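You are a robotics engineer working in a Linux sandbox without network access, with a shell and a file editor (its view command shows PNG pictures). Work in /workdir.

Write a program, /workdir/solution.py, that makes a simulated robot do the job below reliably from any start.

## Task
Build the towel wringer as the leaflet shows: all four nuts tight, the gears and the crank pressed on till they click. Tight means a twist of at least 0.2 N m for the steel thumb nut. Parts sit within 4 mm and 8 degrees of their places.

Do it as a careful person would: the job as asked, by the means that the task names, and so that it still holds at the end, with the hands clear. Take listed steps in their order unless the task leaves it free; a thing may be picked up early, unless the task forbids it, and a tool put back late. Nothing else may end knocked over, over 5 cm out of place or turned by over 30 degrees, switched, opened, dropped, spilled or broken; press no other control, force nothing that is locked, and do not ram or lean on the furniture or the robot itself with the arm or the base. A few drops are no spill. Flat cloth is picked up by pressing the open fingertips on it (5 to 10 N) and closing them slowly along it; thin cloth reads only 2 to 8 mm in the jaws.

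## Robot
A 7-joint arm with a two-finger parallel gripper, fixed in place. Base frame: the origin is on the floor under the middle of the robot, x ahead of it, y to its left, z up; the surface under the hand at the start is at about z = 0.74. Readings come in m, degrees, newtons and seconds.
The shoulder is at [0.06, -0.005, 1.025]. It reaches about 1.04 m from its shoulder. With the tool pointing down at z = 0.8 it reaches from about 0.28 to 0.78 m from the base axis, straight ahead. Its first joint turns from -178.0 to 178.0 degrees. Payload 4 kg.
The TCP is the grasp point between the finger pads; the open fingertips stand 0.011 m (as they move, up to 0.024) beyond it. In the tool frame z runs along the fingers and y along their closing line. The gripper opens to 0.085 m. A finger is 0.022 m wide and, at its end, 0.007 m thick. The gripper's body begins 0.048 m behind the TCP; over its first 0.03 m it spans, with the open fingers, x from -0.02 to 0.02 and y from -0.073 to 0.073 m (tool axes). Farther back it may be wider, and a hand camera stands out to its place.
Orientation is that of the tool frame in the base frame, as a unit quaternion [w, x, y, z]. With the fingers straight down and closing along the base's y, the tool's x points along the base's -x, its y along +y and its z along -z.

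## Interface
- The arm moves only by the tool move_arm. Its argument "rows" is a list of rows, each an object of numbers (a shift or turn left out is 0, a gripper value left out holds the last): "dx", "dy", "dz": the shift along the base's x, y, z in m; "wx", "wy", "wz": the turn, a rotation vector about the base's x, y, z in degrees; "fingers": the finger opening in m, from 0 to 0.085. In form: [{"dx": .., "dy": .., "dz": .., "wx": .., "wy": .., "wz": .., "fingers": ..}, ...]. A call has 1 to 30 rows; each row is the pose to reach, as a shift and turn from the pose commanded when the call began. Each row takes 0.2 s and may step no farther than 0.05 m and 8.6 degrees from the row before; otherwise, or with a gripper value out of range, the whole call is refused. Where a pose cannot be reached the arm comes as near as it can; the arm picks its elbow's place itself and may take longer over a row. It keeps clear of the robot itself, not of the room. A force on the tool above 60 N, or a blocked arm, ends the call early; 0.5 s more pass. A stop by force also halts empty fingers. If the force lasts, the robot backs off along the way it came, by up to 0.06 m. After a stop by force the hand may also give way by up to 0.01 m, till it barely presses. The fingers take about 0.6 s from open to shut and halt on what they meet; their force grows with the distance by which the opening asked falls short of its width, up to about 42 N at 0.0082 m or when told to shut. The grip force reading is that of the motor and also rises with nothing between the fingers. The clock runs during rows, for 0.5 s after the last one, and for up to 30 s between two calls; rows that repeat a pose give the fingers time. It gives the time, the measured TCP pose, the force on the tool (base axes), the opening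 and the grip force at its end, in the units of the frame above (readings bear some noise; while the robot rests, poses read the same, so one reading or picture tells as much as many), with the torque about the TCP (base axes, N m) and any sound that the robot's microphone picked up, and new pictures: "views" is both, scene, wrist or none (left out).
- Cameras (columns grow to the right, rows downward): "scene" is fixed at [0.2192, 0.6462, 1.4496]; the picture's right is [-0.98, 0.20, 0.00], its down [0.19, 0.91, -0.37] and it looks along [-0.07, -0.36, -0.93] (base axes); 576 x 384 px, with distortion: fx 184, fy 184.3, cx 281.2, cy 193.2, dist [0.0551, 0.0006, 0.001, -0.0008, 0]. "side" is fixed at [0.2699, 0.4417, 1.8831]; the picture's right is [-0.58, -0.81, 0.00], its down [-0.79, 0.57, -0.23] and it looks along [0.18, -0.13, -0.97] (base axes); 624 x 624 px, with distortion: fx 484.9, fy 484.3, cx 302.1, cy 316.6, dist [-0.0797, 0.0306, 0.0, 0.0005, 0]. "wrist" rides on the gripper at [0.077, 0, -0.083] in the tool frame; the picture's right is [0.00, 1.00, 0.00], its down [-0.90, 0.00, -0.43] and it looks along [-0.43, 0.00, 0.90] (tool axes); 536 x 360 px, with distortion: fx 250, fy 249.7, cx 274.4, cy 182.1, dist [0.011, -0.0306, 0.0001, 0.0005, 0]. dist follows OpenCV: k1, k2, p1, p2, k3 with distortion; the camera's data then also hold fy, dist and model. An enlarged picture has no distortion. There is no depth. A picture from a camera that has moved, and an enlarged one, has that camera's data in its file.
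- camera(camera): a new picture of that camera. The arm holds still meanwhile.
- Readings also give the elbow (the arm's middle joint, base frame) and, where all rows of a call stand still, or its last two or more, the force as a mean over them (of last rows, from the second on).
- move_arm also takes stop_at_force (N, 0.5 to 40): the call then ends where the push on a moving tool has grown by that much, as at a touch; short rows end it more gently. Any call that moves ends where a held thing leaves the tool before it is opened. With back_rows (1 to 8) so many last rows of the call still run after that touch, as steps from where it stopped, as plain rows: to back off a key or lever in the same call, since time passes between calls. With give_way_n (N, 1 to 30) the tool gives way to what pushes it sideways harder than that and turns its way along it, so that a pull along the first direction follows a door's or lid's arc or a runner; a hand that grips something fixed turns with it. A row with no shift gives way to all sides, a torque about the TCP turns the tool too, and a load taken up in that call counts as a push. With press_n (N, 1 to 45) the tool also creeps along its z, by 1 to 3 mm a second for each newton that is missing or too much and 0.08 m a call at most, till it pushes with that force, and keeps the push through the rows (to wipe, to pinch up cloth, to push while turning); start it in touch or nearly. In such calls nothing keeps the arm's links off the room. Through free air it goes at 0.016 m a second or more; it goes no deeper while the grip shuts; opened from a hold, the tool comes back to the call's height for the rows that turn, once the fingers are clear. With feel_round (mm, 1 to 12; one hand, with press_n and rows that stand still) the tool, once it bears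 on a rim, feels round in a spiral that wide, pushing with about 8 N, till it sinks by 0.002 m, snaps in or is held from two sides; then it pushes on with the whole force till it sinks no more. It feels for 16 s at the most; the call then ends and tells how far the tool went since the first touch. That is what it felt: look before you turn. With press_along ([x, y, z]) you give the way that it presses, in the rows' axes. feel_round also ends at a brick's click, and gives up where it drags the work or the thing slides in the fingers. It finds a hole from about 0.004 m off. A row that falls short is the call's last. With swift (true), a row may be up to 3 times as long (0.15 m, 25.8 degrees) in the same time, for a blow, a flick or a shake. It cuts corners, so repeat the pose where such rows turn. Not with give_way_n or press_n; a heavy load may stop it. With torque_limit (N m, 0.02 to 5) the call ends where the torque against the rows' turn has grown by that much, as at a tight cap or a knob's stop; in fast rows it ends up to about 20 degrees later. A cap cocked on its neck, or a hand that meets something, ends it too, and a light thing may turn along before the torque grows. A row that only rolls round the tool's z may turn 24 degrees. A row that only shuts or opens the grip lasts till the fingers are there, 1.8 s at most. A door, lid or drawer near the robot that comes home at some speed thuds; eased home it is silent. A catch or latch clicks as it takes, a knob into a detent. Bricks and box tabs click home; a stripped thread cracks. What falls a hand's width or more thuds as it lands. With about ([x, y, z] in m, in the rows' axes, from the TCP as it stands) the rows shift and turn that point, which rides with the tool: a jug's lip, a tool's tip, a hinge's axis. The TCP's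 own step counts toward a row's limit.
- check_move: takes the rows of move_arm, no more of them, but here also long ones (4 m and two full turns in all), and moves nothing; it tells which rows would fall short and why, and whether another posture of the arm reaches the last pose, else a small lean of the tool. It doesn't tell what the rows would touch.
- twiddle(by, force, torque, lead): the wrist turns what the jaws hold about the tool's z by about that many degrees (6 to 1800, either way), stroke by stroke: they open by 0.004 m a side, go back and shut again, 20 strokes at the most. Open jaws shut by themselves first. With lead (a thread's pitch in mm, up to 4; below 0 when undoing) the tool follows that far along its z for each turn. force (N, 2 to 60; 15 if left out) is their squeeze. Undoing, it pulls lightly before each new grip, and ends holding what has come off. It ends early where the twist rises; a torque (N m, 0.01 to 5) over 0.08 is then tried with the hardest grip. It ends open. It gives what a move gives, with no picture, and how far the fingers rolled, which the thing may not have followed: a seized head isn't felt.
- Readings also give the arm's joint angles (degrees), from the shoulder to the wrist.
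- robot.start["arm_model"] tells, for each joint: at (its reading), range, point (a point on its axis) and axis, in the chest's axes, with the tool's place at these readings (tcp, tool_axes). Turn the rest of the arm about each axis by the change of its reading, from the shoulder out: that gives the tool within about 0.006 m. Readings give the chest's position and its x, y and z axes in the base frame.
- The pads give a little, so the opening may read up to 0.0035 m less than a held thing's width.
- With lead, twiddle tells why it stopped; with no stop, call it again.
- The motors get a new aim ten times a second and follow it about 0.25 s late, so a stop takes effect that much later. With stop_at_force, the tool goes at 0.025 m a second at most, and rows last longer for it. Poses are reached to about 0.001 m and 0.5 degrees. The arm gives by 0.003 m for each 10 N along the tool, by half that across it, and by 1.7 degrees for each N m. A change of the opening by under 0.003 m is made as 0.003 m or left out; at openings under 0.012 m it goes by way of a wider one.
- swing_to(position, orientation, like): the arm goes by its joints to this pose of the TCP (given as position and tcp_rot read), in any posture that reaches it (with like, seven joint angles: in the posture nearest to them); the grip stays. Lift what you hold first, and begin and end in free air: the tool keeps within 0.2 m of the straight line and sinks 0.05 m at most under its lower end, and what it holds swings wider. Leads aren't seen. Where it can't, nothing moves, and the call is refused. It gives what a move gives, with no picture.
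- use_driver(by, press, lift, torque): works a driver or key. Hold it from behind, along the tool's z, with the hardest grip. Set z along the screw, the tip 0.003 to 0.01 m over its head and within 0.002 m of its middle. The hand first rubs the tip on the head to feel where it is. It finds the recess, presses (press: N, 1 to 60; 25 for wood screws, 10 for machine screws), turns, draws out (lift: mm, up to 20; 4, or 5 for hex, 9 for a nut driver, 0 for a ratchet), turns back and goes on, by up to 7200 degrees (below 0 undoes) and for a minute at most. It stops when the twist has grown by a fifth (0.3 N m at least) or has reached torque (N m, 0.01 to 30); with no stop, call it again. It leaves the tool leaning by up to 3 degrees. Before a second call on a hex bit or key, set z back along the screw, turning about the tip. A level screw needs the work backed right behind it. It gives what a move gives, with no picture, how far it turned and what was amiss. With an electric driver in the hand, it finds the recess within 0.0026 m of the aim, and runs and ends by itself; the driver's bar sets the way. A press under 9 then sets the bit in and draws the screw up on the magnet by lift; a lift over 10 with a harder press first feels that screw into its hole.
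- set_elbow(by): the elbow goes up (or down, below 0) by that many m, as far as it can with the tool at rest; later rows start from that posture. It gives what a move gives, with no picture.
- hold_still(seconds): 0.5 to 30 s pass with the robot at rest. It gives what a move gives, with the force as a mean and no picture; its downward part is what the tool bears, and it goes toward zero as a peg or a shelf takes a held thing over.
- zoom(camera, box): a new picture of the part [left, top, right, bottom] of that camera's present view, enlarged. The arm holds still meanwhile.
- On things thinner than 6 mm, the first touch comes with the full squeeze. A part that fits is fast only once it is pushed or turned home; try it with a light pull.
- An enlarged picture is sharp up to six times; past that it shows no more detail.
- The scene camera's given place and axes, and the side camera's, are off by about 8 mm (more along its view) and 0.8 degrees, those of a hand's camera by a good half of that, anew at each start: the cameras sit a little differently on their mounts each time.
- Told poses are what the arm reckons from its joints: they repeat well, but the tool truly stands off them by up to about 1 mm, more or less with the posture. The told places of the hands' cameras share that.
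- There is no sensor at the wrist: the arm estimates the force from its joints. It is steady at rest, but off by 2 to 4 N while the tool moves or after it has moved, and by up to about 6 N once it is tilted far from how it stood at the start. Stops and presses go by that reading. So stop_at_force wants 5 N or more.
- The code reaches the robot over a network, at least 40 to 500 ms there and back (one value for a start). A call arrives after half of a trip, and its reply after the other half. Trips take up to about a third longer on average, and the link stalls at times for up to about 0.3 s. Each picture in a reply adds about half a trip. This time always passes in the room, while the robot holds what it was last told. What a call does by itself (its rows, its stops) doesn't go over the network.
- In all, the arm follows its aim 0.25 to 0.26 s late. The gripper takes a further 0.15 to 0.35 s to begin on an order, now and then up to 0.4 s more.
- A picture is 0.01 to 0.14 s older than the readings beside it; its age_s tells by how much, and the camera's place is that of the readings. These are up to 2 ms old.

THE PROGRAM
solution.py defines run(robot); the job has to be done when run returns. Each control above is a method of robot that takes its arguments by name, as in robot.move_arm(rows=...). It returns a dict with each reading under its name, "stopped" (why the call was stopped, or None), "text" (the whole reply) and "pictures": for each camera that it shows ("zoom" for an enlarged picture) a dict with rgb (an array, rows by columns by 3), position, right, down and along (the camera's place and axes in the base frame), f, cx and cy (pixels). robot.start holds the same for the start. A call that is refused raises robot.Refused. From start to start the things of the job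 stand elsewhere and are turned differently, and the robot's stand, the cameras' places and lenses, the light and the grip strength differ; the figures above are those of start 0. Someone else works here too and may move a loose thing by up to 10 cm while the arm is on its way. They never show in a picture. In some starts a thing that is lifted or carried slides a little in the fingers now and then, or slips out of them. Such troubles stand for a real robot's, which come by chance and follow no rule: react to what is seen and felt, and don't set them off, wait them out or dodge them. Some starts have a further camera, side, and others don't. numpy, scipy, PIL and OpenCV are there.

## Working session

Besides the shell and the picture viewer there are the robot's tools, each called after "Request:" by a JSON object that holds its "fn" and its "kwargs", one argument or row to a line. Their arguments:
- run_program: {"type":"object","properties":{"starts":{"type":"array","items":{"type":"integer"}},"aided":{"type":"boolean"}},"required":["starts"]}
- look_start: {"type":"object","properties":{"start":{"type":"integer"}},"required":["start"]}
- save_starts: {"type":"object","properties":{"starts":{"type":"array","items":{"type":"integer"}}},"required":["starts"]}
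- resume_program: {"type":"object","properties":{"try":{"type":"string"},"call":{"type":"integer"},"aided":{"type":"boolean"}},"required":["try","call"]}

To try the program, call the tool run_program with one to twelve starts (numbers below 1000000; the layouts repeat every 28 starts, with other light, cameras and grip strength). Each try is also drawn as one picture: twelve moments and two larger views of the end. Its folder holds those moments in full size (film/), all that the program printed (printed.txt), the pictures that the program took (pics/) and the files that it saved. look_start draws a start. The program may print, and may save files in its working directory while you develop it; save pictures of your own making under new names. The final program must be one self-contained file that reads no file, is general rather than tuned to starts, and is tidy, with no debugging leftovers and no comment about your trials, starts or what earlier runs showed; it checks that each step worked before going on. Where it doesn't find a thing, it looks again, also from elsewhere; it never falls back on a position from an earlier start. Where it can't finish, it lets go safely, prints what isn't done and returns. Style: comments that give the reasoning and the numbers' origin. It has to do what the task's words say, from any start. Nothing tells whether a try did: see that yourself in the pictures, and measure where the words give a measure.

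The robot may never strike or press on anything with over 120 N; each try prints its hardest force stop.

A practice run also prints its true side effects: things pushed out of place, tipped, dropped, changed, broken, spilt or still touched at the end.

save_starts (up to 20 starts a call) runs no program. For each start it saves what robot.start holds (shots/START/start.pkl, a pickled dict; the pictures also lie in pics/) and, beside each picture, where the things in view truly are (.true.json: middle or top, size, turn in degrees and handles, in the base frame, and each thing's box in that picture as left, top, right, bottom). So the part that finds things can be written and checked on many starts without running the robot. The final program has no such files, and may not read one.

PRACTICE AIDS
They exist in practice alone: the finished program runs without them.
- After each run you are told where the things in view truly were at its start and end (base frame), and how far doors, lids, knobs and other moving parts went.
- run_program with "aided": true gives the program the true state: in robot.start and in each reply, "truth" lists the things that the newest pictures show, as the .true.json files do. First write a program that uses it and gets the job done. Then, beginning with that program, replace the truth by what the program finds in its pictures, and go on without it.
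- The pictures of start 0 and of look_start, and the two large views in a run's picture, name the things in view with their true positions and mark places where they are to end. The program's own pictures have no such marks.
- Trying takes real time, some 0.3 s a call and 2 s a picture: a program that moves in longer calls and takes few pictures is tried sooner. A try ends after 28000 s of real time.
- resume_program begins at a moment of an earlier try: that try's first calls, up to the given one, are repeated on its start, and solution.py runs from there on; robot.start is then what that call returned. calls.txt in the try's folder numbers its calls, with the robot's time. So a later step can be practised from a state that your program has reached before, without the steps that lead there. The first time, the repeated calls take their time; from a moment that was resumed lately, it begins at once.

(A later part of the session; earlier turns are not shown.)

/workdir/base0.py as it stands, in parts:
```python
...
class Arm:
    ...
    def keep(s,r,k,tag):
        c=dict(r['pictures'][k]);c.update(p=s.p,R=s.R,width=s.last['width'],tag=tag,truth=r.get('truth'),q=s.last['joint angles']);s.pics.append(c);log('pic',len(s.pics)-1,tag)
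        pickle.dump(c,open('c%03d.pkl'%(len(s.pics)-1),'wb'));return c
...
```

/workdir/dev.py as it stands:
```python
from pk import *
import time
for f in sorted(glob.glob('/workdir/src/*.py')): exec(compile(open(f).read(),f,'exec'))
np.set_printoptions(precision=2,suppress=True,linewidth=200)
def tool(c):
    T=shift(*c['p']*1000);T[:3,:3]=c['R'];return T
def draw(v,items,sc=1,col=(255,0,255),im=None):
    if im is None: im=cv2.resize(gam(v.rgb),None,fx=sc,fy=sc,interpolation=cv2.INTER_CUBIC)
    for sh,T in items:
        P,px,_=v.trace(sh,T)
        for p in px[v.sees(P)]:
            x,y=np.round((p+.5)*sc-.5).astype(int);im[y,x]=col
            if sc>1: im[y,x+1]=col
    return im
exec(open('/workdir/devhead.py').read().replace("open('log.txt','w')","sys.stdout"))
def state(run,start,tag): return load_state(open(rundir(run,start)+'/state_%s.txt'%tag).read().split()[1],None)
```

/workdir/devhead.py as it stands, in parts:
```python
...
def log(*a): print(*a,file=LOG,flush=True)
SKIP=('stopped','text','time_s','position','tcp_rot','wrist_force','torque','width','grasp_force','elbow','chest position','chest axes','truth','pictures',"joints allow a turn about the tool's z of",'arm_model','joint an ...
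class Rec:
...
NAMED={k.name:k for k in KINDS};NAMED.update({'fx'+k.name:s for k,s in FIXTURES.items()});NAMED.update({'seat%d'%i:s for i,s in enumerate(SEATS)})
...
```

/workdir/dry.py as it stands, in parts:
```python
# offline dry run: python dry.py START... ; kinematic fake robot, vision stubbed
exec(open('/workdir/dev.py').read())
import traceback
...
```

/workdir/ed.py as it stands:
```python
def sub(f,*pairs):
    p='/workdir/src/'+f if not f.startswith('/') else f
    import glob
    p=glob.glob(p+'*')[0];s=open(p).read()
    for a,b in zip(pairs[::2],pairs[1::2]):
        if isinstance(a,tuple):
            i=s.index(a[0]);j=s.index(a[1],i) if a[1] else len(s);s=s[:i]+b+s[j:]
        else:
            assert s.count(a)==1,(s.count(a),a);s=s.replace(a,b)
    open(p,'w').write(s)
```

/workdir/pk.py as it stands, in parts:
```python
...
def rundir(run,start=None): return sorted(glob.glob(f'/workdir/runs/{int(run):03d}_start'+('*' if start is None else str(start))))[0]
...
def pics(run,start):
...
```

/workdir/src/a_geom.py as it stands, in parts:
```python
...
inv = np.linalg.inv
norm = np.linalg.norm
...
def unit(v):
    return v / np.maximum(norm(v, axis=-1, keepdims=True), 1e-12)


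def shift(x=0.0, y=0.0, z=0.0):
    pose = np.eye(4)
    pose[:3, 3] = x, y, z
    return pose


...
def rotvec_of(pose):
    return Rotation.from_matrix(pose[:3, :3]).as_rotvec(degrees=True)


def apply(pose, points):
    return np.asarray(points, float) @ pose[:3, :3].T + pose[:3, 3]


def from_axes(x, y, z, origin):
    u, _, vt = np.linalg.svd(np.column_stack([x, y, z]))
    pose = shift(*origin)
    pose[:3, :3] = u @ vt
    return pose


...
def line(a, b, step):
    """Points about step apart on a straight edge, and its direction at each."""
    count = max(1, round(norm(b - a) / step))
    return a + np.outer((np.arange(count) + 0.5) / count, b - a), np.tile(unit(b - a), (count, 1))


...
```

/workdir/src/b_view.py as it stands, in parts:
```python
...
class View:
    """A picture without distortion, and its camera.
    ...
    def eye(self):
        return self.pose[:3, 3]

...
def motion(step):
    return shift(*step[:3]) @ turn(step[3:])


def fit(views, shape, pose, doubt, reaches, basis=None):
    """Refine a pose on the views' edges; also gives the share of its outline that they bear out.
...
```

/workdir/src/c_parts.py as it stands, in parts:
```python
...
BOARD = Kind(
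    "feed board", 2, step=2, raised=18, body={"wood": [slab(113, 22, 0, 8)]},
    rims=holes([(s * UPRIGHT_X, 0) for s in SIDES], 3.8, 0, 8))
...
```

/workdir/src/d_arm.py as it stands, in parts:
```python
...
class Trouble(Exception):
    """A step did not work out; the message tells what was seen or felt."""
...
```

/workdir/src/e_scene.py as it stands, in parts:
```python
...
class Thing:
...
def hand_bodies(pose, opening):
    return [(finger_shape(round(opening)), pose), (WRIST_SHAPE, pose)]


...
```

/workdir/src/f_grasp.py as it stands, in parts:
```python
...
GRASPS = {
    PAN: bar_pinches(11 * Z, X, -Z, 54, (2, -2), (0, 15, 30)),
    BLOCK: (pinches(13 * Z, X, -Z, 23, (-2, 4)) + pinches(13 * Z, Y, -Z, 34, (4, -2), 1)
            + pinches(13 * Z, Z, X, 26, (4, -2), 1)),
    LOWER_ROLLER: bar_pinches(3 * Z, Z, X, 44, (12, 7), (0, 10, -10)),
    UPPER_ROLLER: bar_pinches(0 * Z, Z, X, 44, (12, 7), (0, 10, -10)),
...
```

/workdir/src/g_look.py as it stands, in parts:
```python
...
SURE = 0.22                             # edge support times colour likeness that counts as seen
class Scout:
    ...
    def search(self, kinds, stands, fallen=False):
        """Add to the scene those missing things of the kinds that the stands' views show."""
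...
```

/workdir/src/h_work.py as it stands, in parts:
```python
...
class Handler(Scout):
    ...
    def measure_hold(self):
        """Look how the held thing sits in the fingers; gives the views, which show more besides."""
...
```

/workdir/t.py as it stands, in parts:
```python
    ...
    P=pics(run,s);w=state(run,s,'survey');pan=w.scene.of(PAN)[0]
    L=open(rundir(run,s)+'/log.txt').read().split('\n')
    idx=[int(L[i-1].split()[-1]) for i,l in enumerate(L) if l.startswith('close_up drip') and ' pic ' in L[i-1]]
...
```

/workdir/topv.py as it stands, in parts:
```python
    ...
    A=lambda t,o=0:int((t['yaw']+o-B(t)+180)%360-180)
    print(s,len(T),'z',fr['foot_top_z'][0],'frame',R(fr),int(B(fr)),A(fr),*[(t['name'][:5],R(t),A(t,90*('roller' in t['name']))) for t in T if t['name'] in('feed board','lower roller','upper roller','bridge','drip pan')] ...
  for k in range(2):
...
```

View /workdir/m.jpg

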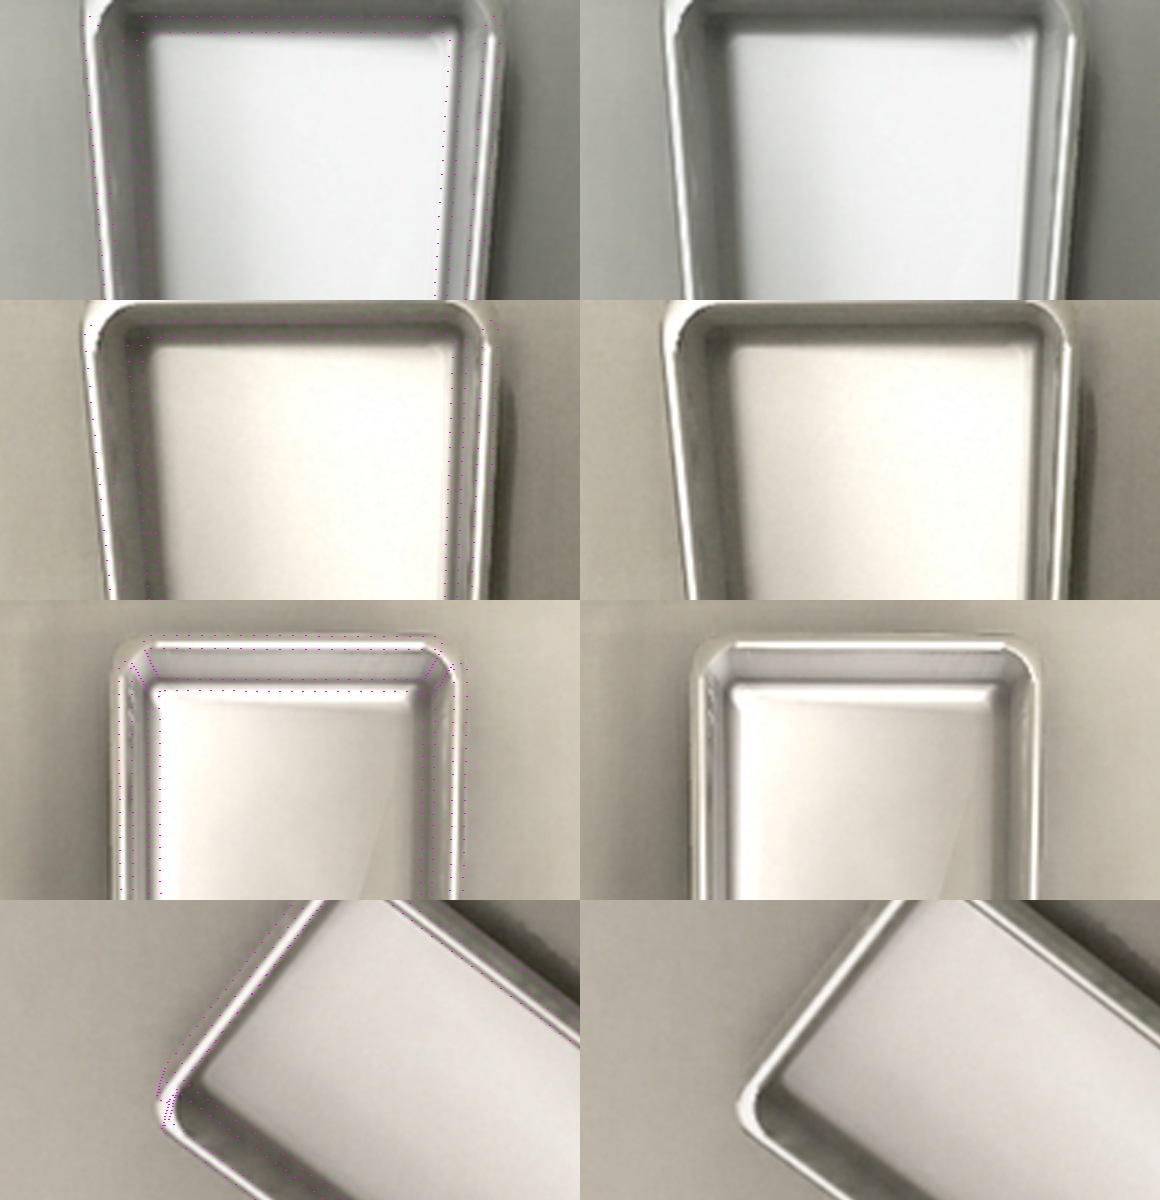

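```bash
cd /workdir && python - <<'E'
from ed import sub
sub('h_',('        basis = tool @ shift(*apply(self.gripped, self.grasp.point))','        if support < SURE:\n            raise Trouble("it does not sit'),
'''        basis = tool @ shift(*apply(self.gripped, self.grasp.point))
        roll = 2 if thing.kind is BOARD else 0.3       # gripped aslant, a board may square itself up
        yaw = min(0.5, 15 / shape.radius)
        # One camera tells depth poorly, so the depth at which the thing was gripped holds, unless
        # the picture is clearly better explained by its having slid.
        pose, support = fit(views, shape, tool @ self.gripped, (1.2, 0.4, 0.01, roll, 0.4, yaw),
                            (2, 1.2, 0.8, 0.6), basis)
        # A slide goes downward along the pads' faces, and may tilt it about the closing line.
        down = unit(-tool[2, :3] * (1, 0, 1))
        basis = basis @ from_axes(np.cross(Y, down), Y, down, 0 * Z)
        local, slides = inv(basis) @ tool @ self.gripped, []
        for far, tilt in itertools.product((0, 4, 9), (0, 4, -4, 10, -10, 20, -20)):
            slid, better = fit(views, shape, basis @ motion((0, 0, far, 0, tilt, 0)) @ local,
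                               (0.3, 0.4, 3 if far else 0.01, roll, 4, yaw), (4, 2.5, 1.5, 0.8), basis)
            change = inv(basis) @ slid @ inv(local)
            if change[2, 3] > -0.5 and max(change[2, 3], abs(rotvec_of(change)[1])) > 1.5:
                slides.append((better, slid))
        better, slid = max(slides, key=first, default=(0, pose))
        log("hold", *[x for p, s in ((pose, support), (slid, better)) for d in [inv(basis) @ p @ inv(tool @ self.gripped) @ basis] for x in (d[:3, 3].round(1), rotvec_of(d).round(1), "%.2f" % s)], "SLID" * int(better > support + 0.08))
        if better > support + 0.08:
            pose, support, self.gripped = slid, better, inv(tool) @ slid
''')
E
cat > holds.py <<'E'
exec(open('/workdir/dev.py').read())
import re
def vecs(l): return [np.array(x.split(),float) for x in re.findall(r'\[([^]]*)\]',l)]
def replay(run,start,names=None,keep=None):
    global log
    P=pics(run,start);w=state(run,start,'survey');L=open(rundir(run,start)+'/log.txt').read().split('\n');ps=[];out=[]
    w.past=lambda v,*a:v;old=log;log=lambda *a:out.append(a)
    def measure(ps):
        class A: pose=tool(P[ps[0]]);opening=P[ps[0]]['width']*1000;reply={'grasp_force':35}
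        w.arm=A;it=iter(ps)
        def picture(*a):
            v=View(P[next(it)],w.mount,w.white);v.hand=hand_bodies(A.pose,A.opening)[:1];return v
        w.picture=picture;out.clear()
        try: vs=w.measure_hold()
        except Trouble as e: vs=None
        return out[0] if out else None,vs
    for l in L:
        if l.startswith('take '):
            name=re.match(r'take ([a-z ]+) ',l)[1];v=vecs(l);k=NAMED[name]
            g=min(GRASPS[k],key=lambda g:norm(g.pose[:3,3]-v[1])+20*norm(g.pose[:3,2]-v[2]))
            gs=[h for h in GRASPS[k] if norm(h.pose[:3,2:]-g.pose[:3,2:])<1e-6]
        if l.startswith('gripped '): off=vecs(l)[0];fresh=True
        m=re.search(r' pic (\d+)',l)
        if m: ps.append(int(m[1]));continue
        if l.startswith('hold ') and (not names or name in names):
            def setup(g): w.held=Thing(k,np.eye(4));w.grasp=g;w.hold=w.gripped=shift(*off*(1,0,1))@inv(g.pose)
            if fresh:
                def sup(g):
                    setup(g);c=P[ps[0]];v=View(c,w.mount,w.white);v.hand=hand_bodies(tool(c),c['width']*1000)[:1]
                    return fit([v],k.shape,tool(c)@w.hold,(1,1,3,.3,.3,.3),(3,2,1))[1]
                setup(max(gs,key=sup));fresh=False;g0=w.gripped
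            t0=time.time();o,vs=measure(ps);c=P[ps[0]];T=tool(c)
            cen=apply(T@w.hold,k.shape.centre);cz=apply(T@w.hold,k.shape.corners)[:,2]
            t=min(c['truth'] or [],key=lambda t:norm(np.array(t['centre'])*1000-cen),default=None)
            err='' if t is None or norm(np.array(t['centre'])*1000-cen)>30 else 'err %s span %.0f'%(np.round(cen-np.array(t['centre'])*1000,1),np.ptp(cz)-1000*np.ptp(t['foot_top_z']))
            print(start,c['call'],name[:9],*(o[1:] if o else ()),err,'%.1fs'%(time.time()-t0))
            if keep is not None: keep.append((c['call'],vs,k,T@w.hold))
        ps=[]
    log=old
if sys.argv[0].endswith('holds.py'):
    for s in sys.argv[2:]: replay(int(sys.argv[1]),int(s),os.environ.get('K','').split(',') if os.environ.get('K') else None)
E
(python holds.py 30 3 25 > d1.txt & python holds.py 30 6 > d2.txt; wait); cat d1.txt d2.txt | sed -E 's/ +/ /g'
```

```text
3 93 drip pan [-0. -0.3 0. ] [ 0.3 0.2 -0.1] 0.52 [ 0.1 -0.5 -0.2] [ 0. -2.9 -0.2] 0.51 err [-0.2 0.4 -0.2] span 1 1.1s
3 99 drip pan [-0.1 0.3 0.1] [-0.4 0.4 -0. ] 0.43 [0.1 0.8 1.8] [-0.3 0.3 0. ] 0.47 err [-0.1 1.2 -0.7] span -2 0.9s
3 102 drip pan [ 0.7 -0.7 -0.3] [ 0.1 -0.2 -0.1] 0.47 [-0.5 0.2 -0.3] [-0.2 3.7 -0.2] 0.45 err [ 0.5 2. -0.3] span -1 0.8s
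3 137 bearing b [-0.4 -0.2 -0. ] [ 0.1 0.1 -0.1] 0.75 [-0. -0.1 0. ] [ 0. 13.3 -0. ] 0.56 err [1.1 1.7 0.3] span 0 0.7s
3 142 bearing b [-0.1 0. -0. ] [ 0. 0.1 -0. ] 0.76 [0. 0. 0.] [-0. -3.6 0. ] 0.68 err [-0.6 1.5 0.5] span -1 0.4s
3 144 bearing b [-0.3 0.1 -0. ] [ 0. 0.1 -0. ] 0.75 [-0.1 0.1 -0. ] [-0. -3.9 -0. ] 0.67 err [-0.4 1.1 -0.2] span 0 0.4s
3 166 bearing b [ 0.4 -0.2 -0.1] [ 0. -0.3 -0. ] 0.70 [-0.3 -0.1 1.9] [ 0. 0.2 -0.1] 0.71 err [1.2 1.9 0.7] span 0 0.3s
3 184 bearing b [0.8 0.1 0. ] [ 0. -0.2 0.1] 0.41 [0.3 0.1 8.1] [0. 0.7 0. ] 0.75 SLID err [ 1.3 1.6 -0.3] span 1 0.3s
3 189 bearing b [0.7 0.1 0. ] [-0. -0.3 0. ] 0.76 [-0.2 0.1 -0. ] [ 0. 10.9 0.1] 0.58 err [ 0.5 1.3 -0.1] span 0 0.4s
3 191 bearing b [0.5 0. 0. ] [-0. -0.4 0.1] 0.74 [0.3 0.1 0. ] [-0. 13. 0.1] 0.58 err [-0.5 1.4 -0.4] span 0 0.3s
3 213 lower rol [0.1 0.1 0. ] [0.2 0.1 0.2] 0.63 [0.5 0.2 0. ] [ 0. -3.5 -0.1] 0.41 err [-0.5 1.3 0.5] span -1 0.8s
3 219 lower rol [0.1 0.2 0. ] [0.1 0.1 0.2] 0.79 [ 0.8 -0.2 0.3] [ 0. -2.9 -0.1] 0.50 err [-0. 1.6 -0.4] span -2 0.8s
3 222 lower rol [0. 0.2 0. ] [0.2 0. 0.3] 0.80 [ 0.5 -0.3 1. ] [ 0.1 -3. -0.2] 0.51 err [-0.7 1. 0.1] span -2 1.0s
3 242 feed boar [-0.1 -0.3 -0. ] [ 0. -0.1 -0.1] 0.79 [-0.4 -0.8 3.3] [3.1 1.9 0.3] 0.53 err [-0.3 1.2 -0.3] span 1 0.4s
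3 248 feed boar [-0. 0.3 -0. ] [-2.2 0.3 -0.2] 0.80 [0.2 0.6 8.8] [ -2.3 -18.6 0.4] 0.15 err [ 0.7 1.1 -1.2] span -2 0.6s
3 251 feed boar [-0.4 0.4 -0.1] [-2.2 0.3 -0.2] 0.79 [-0. 0.6 7.5] [ -3. -19.4 0.6] 0.16 err [-0.1 1.7 -0.7] span -2 0.6s
3 281 feed boar [0.6 0.4 0.1] [-1.3 -0.7 0. ] 0.77 [ 0.1 -0.7 2.8] [ 3.6 -18.3 -0.7] 0.15 err [-0.6 0.9 1.5] span 2 0.7s
3 291 feed boar [0.4 0.3 0.1] [-0.4 -0.3 -0. ] 0.86 [-0. -0.6 5.8] [3.9 2.9 0.5] 0.50 err [-0.6 1.6 0.2] span -0 0.4s
3 294 feed boar [0. 0.1 0. ] [-1.2 -0.6 0. ] 0.83 [-0. 0.9 -0. ] [ -4.1 -12.9 0.8] 0.23 err [-0.3 2. 1.1] span 2 0.4s
3 314 upper rol [-0.3 -0.1 -0. ] [-0.2 0.3 -0.3] 0.65 [0.8 0.4 0. ] [-0. -3.4 0.2] 0.44 err [-1.2 0.7 -0.4] span -2 1.5s
3 324 upper rol [-0.2 0. -0. ] [ 0. -1. 0.] 0.52 [-0.6 0.1 -0.5] [ 0. -2. -0.1] 0.53 err [-0.6 2.3 0.7] span -9 1.3s
3 327 upper rol [0.7 0.3 0. ] [ 0.1 -0.3 0.1] 0.49 [ 1.5 0.1 -0. ] [-0. -3.2 -0. ] 0.55 err [-1.2 2.5 1.3] span 0 0.9s
3 337 upper rol [ 0.4 -0.3 0. ] [-0.1 -0.1 -0.1] 0.28 [-0.5 0.8 -0. ] [ -0.9 -29.1 0.6] 0.66 SLID err [0.2 2.4 0.8] span -32 0.8s
25 90 drip pan [-1. -0.1 0. ] [-0.4 0.4 -0.1] 0.40 [-0.2 0.3 -0. ] [-0.6 -1.8 -0. ] 0.43 err [-0.4 -1.6 0.6] span 1 0.8s
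25 96 drip pan [-0.9 0. -0. ] [-0.3 0.4 0.2] 0.38 [ 0.2 -0.3 0. ] [ 0.3 -2.6 -0. ] 0.41 err [ 0.2 -1.3 -0.2] span -2 0.8s
25 99 drip pan [-0.9 -0.1 -0. ] [-0.3 0.5 0. ] 0.40 [0.6 0.5 5. ] [ 0. -5.8 0.1] 0.36 err [-0.2 -1.4 -0.2] span -3 1.0s
25 106 drip pan [-0.7 -0. -0. ] [-0.3 0.5 0.1] 0.39 [-0.6 0.3 2.7] [0. 1.7 0.1] 0.37 err [ 0.3 -1.3 0.4] span -2 1.1s
25 109 drip pan [-0.6 0.4 0. ] [ 0.1 -0.2 -0.1] 0.40 [-0.7 0.1 2.8] [-0. 1.7 0.1] 0.36 err [ 0.7 -0.8 -0.8] span -1 1.2s
25 130 bearing b [-0. 0.2 0. ] [ 0.1 -0.4 -0. ] 0.73 [0.2 0.2 0. ] [-0. 13.5 0.1] 0.53 err [0.5 0. 0. ] span 0 0.3s
25 135 bearing b [-0.1 0. 0. ] [ 0.1 -0.2 -0.1] 0.74 [0.1 0. 0. ] [ 0. 12.7 -0. ] 0.57 err [-0.3 -0.4 0.3] span 0 0.3s
25 137 bearing b [0. 0.2 0. ] [ 0.1 -0.2 -0. ] 0.73 [-0.1 0.1 3.2] [0. 6.5 0. ] 0.59 err [ 0.5 -0.6 1. ] span -1 0.6s
25 158 bearing b [0.1 0.2 0. ] [ 0.1 -0.1 0.1] 0.77 [0. 0.2 0. ] [ 0. 12.1 0.1] 0.56 err [-0.1 0.2 0. ] span 0 0.3s
25 163 bearing b [ 0.1 0.1 -0. ] [ 0.1 -0.2 -0.1] 0.75 [0.1 0.1 0. ] [-0. 12.5 0. ] 0.59 err [-0.2 -0.9 -0.1] span 0 0.3s
25 165 bearing b [0. 0.3 0. ] [ 0.1 -0.3 -0. ] 0.74 [-0.2 0.3 2.9] [ 0. 6.6 -0. ] 0.59 err [ 0. -0.5 0. ] span 0 0.3s
25 185 lower rol [-0.2 0.2 -0. ] [0.2 0. 0.2] 0.70 [-0.1 -0.2 -0. ] [ 0. 20.3 0. ] 0.18 err [-0.2 -0.6 0.3] span -1 0.9s
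25 191 lower rol [-0.3 -0.2 -0. ] [ 0.1 -0.4 0.1] 0.68 [ 1.4 -0.4 -0. ] [ 0. -1.6 -0.1] 0.63 err [-0.4 -0.3 -0.4] span -0 1.2s
25 194 lower rol [-0. -0.1 -0. ] [ 0. -0.2 0.1] 0.71 [ 1.4 -0.5 1.7] [ 0.1 -2.3 -0.2] 0.53 err [-0.1 -0.4 -0.4] span -1 1.2s
25 214 feed boar [0.8 0.3 0.1] [-1.1 -0.1 -0.1] 0.78 [0.6 0.8 7.7] [-2.1 -6.4 0.2] 0.24 err [ 0.1 -0.9 0.4] span 2 0.3s
25 220 feed boar [0.8 0.2 0.1] [-0.4 -0. 0. ] 0.80 [1.1 1.2 2.6] [-5.9 -3. 0.7] 0.58 err [-0.2 -1.4 -0.2] span 1 0.3s
25 223 feed boar [0.2 0.3 0. ] [-0.4 0.1 -0.1] 0.80 [-0.1 0.8 -0. ] [3.4 2.2 0.4] 0.50 err [ 0. -0.7 0.4] span -0 0.3s
25 254 feed boar [-0.2 0.1 -0. ] [-1.2 -0.4 -0.2] 0.81 [0.1 0.1 8. ] [-0.5 -9.1 0.1] 0.19 err [-0. 0.2 0.5] span 1 0.3s
25 260 feed boar [-0.3 -0.1 -0.1] [-0.9 -0.3 -0.1] 0.84 [1. 1.1 3.3] [-5.6 -3.4 0.5] 0.61 err [ 0.4 -0.4 0.2] span -1 0.3s
6 90 drip pan [0.7 0.3 0. ] [-0.3 0.3 0.1] 0.42 [-0.8 0.6 1.7] [-0.4 0.6 0.1] 0.47 err [ 0.9 0.6 -0.9] span -2 0.9s
6 96 drip pan [ 0.5 -0.3 -0. ] [-0.1 0.7 0.1] 0.41 [ 0.1 -0.1 -0. ] [-0.2 1.8 0. ] 0.44 err [ 1.2 0.5 -0.4] span 1 1.1s
6 99 drip pan [ 0.2 -0.5 0. ] [ 0.3 0.1 -0.1] 0.47 [-0.1 0.2 -0. ] [-0.1 1.8 -0. ] 0.41 err [ 1.5 1. -0.3] span -1 0.8s
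6 121 spring [-0.8 -0.1 0. ] [-0. -0.3 -0. ] 0.66 [-0.6 -0.1 -0.2] [ 0. -1.8 0. ] 0.69 err [0.7 0.3 0.1] span -2 0.2s
6 137 thumb nut [ 0.3 -0.4 0.1] [-0.1 -0. 0. ] 0.68 [-0.3 -0.1 -0. ] [ 0. -13.4 0. ] 0.28 0.2s
6 153 thumb nut [ 0.3 -0.2 0. ] [-0.1 0.4 0. ] 0.68 [-1.3 -0.3 1.9] [-0. -0.2 0. ] 0.68 err [0.7 0.4 0. ] span 0 0.2s
6 200 bearing b [-0.6 -0. 0. ] [-0.2 0. 0.2] 0.75 [-0.2 0. -0.3] [-0.1 -2.1 0.2] 0.69 err [ 0.4 -1. 0.3] span 0 0.3s
6 205 bearing b [-0.3 -0.1 0. ] [-0. -0.3 -0. ] 0.76 [-0.1 -0.1 3. ] [-0. 7.8 0. ] 0.58 err [0.7 0.1 0.1] span 0 0.3s
6 207 bearing b [-0.2 -0.4 0. ] [-0.1 -0.2 -0. ] 0.75 [ 0.1 -0.3 0. ] [-0.1 9.9 -0.1] 0.61 err [1. 0. 0.] span 0 0.3s
6 229 bearing b [-0.2 -0. 0. ] [ 0. -0.3 0. ] 0.70 [-0.4 -0.1 0.8] [-0. 14.1 0.2] 0.57 err [ 0.4 -1.1 0. ] span 0 0.6s
6 234 bearing b [-0.3 0.2 -0. ] [ 0. -0.2 0.2] 0.71 [-0.4 0.2 -0. ] [-0. 1.8 0.2] 0.71 err [ 1.3 0.4 -0.4] span 0 0.3s
6 236 bearing b [-0.1 -0. 0. ] [ 0. -0.3 0.2] 0.74 [-0.3 -0. -0. ] [-0. 1.6 0.2] 0.74 err [ 1.3 0.3 -0.4] span 0 0.3s
6 258 lower rol [ 0.6 -0.1 0.1] [-0.1 0.1 -0.1] 0.74 [0.8 0.5 1.6] [-0.1 -3.4 0.1] 0.41 err [1. 0.7 0. ] span -2 1.2s
6 264 lower rol [ 0.1 -0.3 0. ] [-0. 0.4 -0. ] 0.72 [0.8 0.5 1.6] [-0.1 -2.1 0.1] 0.50 err [ 1.7 -0.4 -1. ] span -1 0.8s
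6 267 lower rol [-0.1 -0.6 -0. ] [-0.1 0.2 -0.1] 0.75 [ 0.4 -0. 0. ] [-0. -3.2 0.1] 0.52 err [ 1.4 -0.3 -0.2] span -2 1.0s
6 288 feed boar [-0.9 -0.5 -0.2] [-0.1 -0.1 -0. ] 0.79 [-0. -0.4 -0. ] [-6.4 8. -0.9] 0.51 err [ 0.4 1. -0. ] span 1 0.4s
6 294 feed boar [-2.4 -0.2 -0.4] [ 0.3 0.3 -0.1] 0.77 [-1.2 0.1 1.6] [-0.2 2.1 -0.2] 0.46 err [ 1.3 -2.5 0.3] span -1 0.4s
6 297 feed boar [-0.3 -0.2 -0. ] [-0.3 -0.4 -0.1] 0.84 [-0. 0.2 0. ] [-5.2 -8.4 1. ] 0.56 err [ 0.2 0.2 -0. ] span 1 0.7s
6 327 feed boar [-0.8 -0.5 -0.1] [ 0.9 -0.2 0.2] 0.80 [-0. -0.1 0. ] [-6.3 -8.3 1.3] 0.54 err [ 0.5 0.5 -0. ] span 1 0.3s
6 333 feed boar [-1.6 -0.3 -0.3] [1.1 0. 0.2] 0.83 [1. 1. 4.4] [-3.2 -3.2 0.5] 0.48 err [ 0.4 -1.3 -0.3] span 1 0.4s
6 336 feed boar [-0.9 -0. -0.2] [ 0.7 -0.2 0.1] 0.85 [1.1 1.1 4.1] [-3.1 -3.1 0.5] 0.48 err [ 0.9 -0.2 -0.2] span -1 0.3s
6 356 upper rol [-0. -0.5 -0. ] [-0.1 0.2 -0.1] 0.69 [1.4 0.1 3.1] [-0. -2.4 0.2] 0.48 err [ 2. 0.9 -0.2] span -2 1.4s
6 362 upper rol [-0.1 -0.4 -0. ] [-0. 0.2 -0. ] 0.64 [0.6 0.3 0. ] [-0. -4.5 0. ] 0.45 err [ 0.9 -0.8 -0.2] span -2 1.1s
6 365 upper rol [-0.4 -0.2 -0.1] [0. 0.3 0. ] 0.60 [ 0.4 0.5 -0. ] [-0. -4.5 0.1] 0.46 err [ 1.4 0.1 -0.6] span -2 1.0s
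6 385 pressure [-0.1 -0.1 -0. ] [-0. -0. -0.1] 0.65 [-0.1 -0.1 1.5] [-0. 6.4 0.1] 0.52 err [-0. -0.1 -0.9] span 0 0.3s
6 390 pressure [ 0.3 -0.3 -0. ] [ 0. 0. -0.] 0.64 [ 0. -0.4 3.2] [ 0. 8. -0.1] 0.49 err [0.5 0.3 0.1] span 0 0.3s
6 392 pressure [-0.2 -0.3 -0. ] [ 0.1 -0. -0.1] 0.62 [ 0. -0.3 2.7] [ 0. 8.7 -0.1] 0.50 err [ 0.1 0.3 -0.6] span 0 0.3s
6 410 pressure [-0.2 -0.3 0. ] [-0.1 0. 0. ] 0.58 [-0.1 -0.3 1.6] [-0. 6.8 -0. ] 0.45 err [1. 0.2 0.4] span 0 0.4s
6 415 pressure [-0.2 -0. -0. ] [-0.1 0.1 -0.1] 0.66 [-0.2 -0.1 2.2] [-0. 7.4 -0. ] 0.55 err [ 1. -0.3 0.4] span -1 0.7s
6 417 pressure [-0.7 -0.3 -0. ] [-0. 0.1 0.1] 0.63 [-0.3 -0.2 -0. ] [-0. 1.7 0.1] 0.61 err [ 0.3 0.4 -0.6] span -1 0.3s
6 434 spring [ 0.4 -0.1 -0. ] [-0.1 -0.1 -0. ] 0.57 [-0.5 -0.2 1. ] [ 0.1 -1.6 0. ] 0.65 err [1.1 0.1 0.3] span -2 0.2s
6 439 spring [ 0.4 0. -0. ] [-0.1 -0. -0. ] 0.59 [-0.2 -0.1 0.6] [ 0. -1.9 0. ] 0.65 err [ 0.9 0.2 -0.2] span -2 0.2s
6 441 spring [ 0.4 -0.1 -0. ] [-0.1 -0.3 -0. ] 0.61 [-0.2 -0.2 0.6] [ 0. -1.6 0. ] 0.65 err [0.7 0.2 0.1] span -2 0.2s
6 459 spring [0.6 0. 0.2] [-0. -0.2 0. ] 0.54 [-0.3 -0.1 0.7] [ 0.1 -3.2 0. ] 0.66 SLID err [ 0.5 0.5 -1.1] span -1 0.2s
6 464 spring [-0. -0.1 -0. ] [ 0.1 0.1 -0. ] 0.64 [ 0. -0.1 1.4] [ 0.2 -9.1 0. ] 0.58 err [ 0.3 0.7 -0.6] span -3 0.2s
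6 466 spring [-0.1 -0.2 -0. ] [ 0.1 0.1 -0. ] 0.63 [ 0. -0.1 1.3] [ 0.2 -9.4 0.1] 0.60 err [ 0.5 0.7 -0.6] span -3 0.2s
6 486 bridge [ 0.4 -0.2 0.1] [-0. -0. 0.] 0.79 [ 0.5 -0.3 1.6] [0. 1. 0.1] 0.71 err [ 0.4 -1. 0. ] span 0 0.5s
6 491 bridge [ 0.4 -0.1 0.1] [-0. 0. 0.] 0.75 [ 0.6 -0.2 1.6] [-0. 1.2 0.1] 0.64 err [ 0.9 0.3 -0.3] span 0 0.6s
6 494 bridge [ 0.2 -0.1 0. ] [ 0.2 0.1 -0. ] 0.75 [ 0.6 -0. 4.5] [-0.1 3.6 -0. ] 0.51 err [ 0.4 -0.3 -0.1] span 1 0.4s
6 512 thumb nut [-0.9 -0.2 -0. ] [ 0.1 -0.1 0. ] 0.70 [-0.6 -0.2 -0. ] [0. 1.5 0. ] 0.66 err [ 0.3 0. -0.1] span 0 0.2s
6 516 thumb nut [-0.1 -0. 0. ] [ 0.1 -0.1 -0. ] 0.70 [-0.3 -0. -0. ] [ -0. -21.5 -0. ] 0.41 err [ 0.8 -0.2 0.2] span 0 0.3s
6 518 thumb nut [-0.5 -0.2 0. ] [ 0.1 -0.1 0. ] 0.72 [-0. -0.1 -0. ] [ 0. 3.8 -0. ] 0.55 err [ 0.9 -0.7 0. ] span 0 0.2s
6 576 thumb nut [ 0.2 -0.3 -0. ] [ 0. 0.1 -0. ] 0.71 [-1.1 -0.3 1.7] [-0. -0.7 0. ] 0.69 err [ 0.7 -1. 0.4] span 0 0.2s
6 580 thumb nut [ 0.4 -0.2 0. ] [-0. -0. -0.] 0.72 [-0. -0.1 -0. ] [ 0. -21.5 0. ] 0.45 err [ 0.6 -0.1 0. ] span -1 0.2s
6 582 thumb nut [ 0.1 -0.4 -0. ] [-0. -0.1 -0. ] 0.74 [-0.2 -0.1 -0.3] [ 0. -23.5 0. ] 0.46 err [ 0.2 -0.4 -0.4] span -1 0.2s
6 641 thumb nut [-0.2 -0.3 0. ] [-0. 0.1 0. ] 0.70 [-0.4 0.3 -0. ] [ 0. -26.2 0. ] 0.36 0.3s
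6 645 thumb nut [ 0.1 0.1 -0. ] [-0. 0.3 0. ] 0.67 [-0.1 0.3 -0.3] [-0. -7.5 0. ] 0.45 0.3s
6 647 thumb nut [-0.4 0.3 -0. ] [-0. 0.1 -0. ] 0.70 [-0.2 0.1 -0. ] [ -0. -19.2 -0. ] 0.38 0.2s
6 705 thumb nut [-0.1 0.2 0. ] [ 0.1 -0. 0. ] 0.66 [-1.1 0.2 -0. ] [ 0. -9.6 0. ] 0.70 err [ 0.9 -1.2 -0.3] span -1 0.2s
6 725 thumb nut [0.3 0.1 0. ] [0. 0.1 0. ] 0.61 [-1.3 -0.1 1.8] [ 0. -0.9 0. ] 0.61 err [ 1. -0.4 -0.6] span 0 0.3s
6 729 thumb nut [0.1 0.1 0. ] [-0. 0. -0.] 0.67 [-1.3 -0. 1.6] [ 0. -0.9 0. ] 0.67 err [0.5 0.1 0.1] span 0 0.2s
6 731 thumb nut [-0.1 -0.2 -0. ] [-0. 0. -0.] 0.68 [ 0.2 -0.1 -0.2] [ 0. -6.3 0. ] 0.43 err [ 0.7 0.1 -0.5] span 0 0.2s
6 786 gear [-0.3 -0.3 0.1] [-0. 0.1 -0. ] 0.53 [-1.7 -0.1 7.1] [ 0. -28.9 0. ] 0.38 0.2s
6 793 gear [-0.1 -0.3 -0.3] [ 0. 0. -0.] 0.49 [-0. -0.2 -0.4] [ 0. 1.6 -0. ] 0.48 0.2s
6 795 gear [-0. 0. -0.] [-0. 0. 0.] 0.48 [ 0.1 0.1 -0. ] [ 0. 1.7 -0. ] 0.47 0.2s
6 816 gear [-0. 0.1 0. ] [-0. 0. -0.] 0.44 [-0.1 0. -0. ] [ 0. -1.7 0. ] 0.41 0.2s
6 822 gear [-0.1 -0. -0.4] [ 0. -0.1 -0. ] 0.51 [ 0. -0.1 0. ] [-0. 11. 0.1] 0.37 0.2s
6 824 gear [-0. -0.2 -0.1] [ 0. 0. -0.] 0.52 [ 0.6 -0.2 -0.2] [ 0. -3. -0.] 0.50 0.2s
6 846 crank [-0.2 -0.3 -0.1] [-0. -0.1 -0.4] 0.68 [ 0.4 -0.1 0.5] [ 0.1 -2.7 0. ] 0.54 0.4s
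6 868 crank [ 0.3 0.4 -0.1] [ 0.2 -0.2 0.6] 0.80 [-0.8 0.3 2.3] [ 0. -1.7 0.5] 0.67 0.5s
6 874 crank [0. 0.1 0. ] [-0.4 -0.1 -0.1] 0.71 [-0.2 0.2 6.6] [-0.2 9.4 -0.1] 0.46 0.4s
6 876 crank [0. 0.3 0. ] [-0.4 -0.1 -0.1] 0.70 [0. 0.5 7. ] [-0.2 9.8 -0.1] 0.45 0.3s
```

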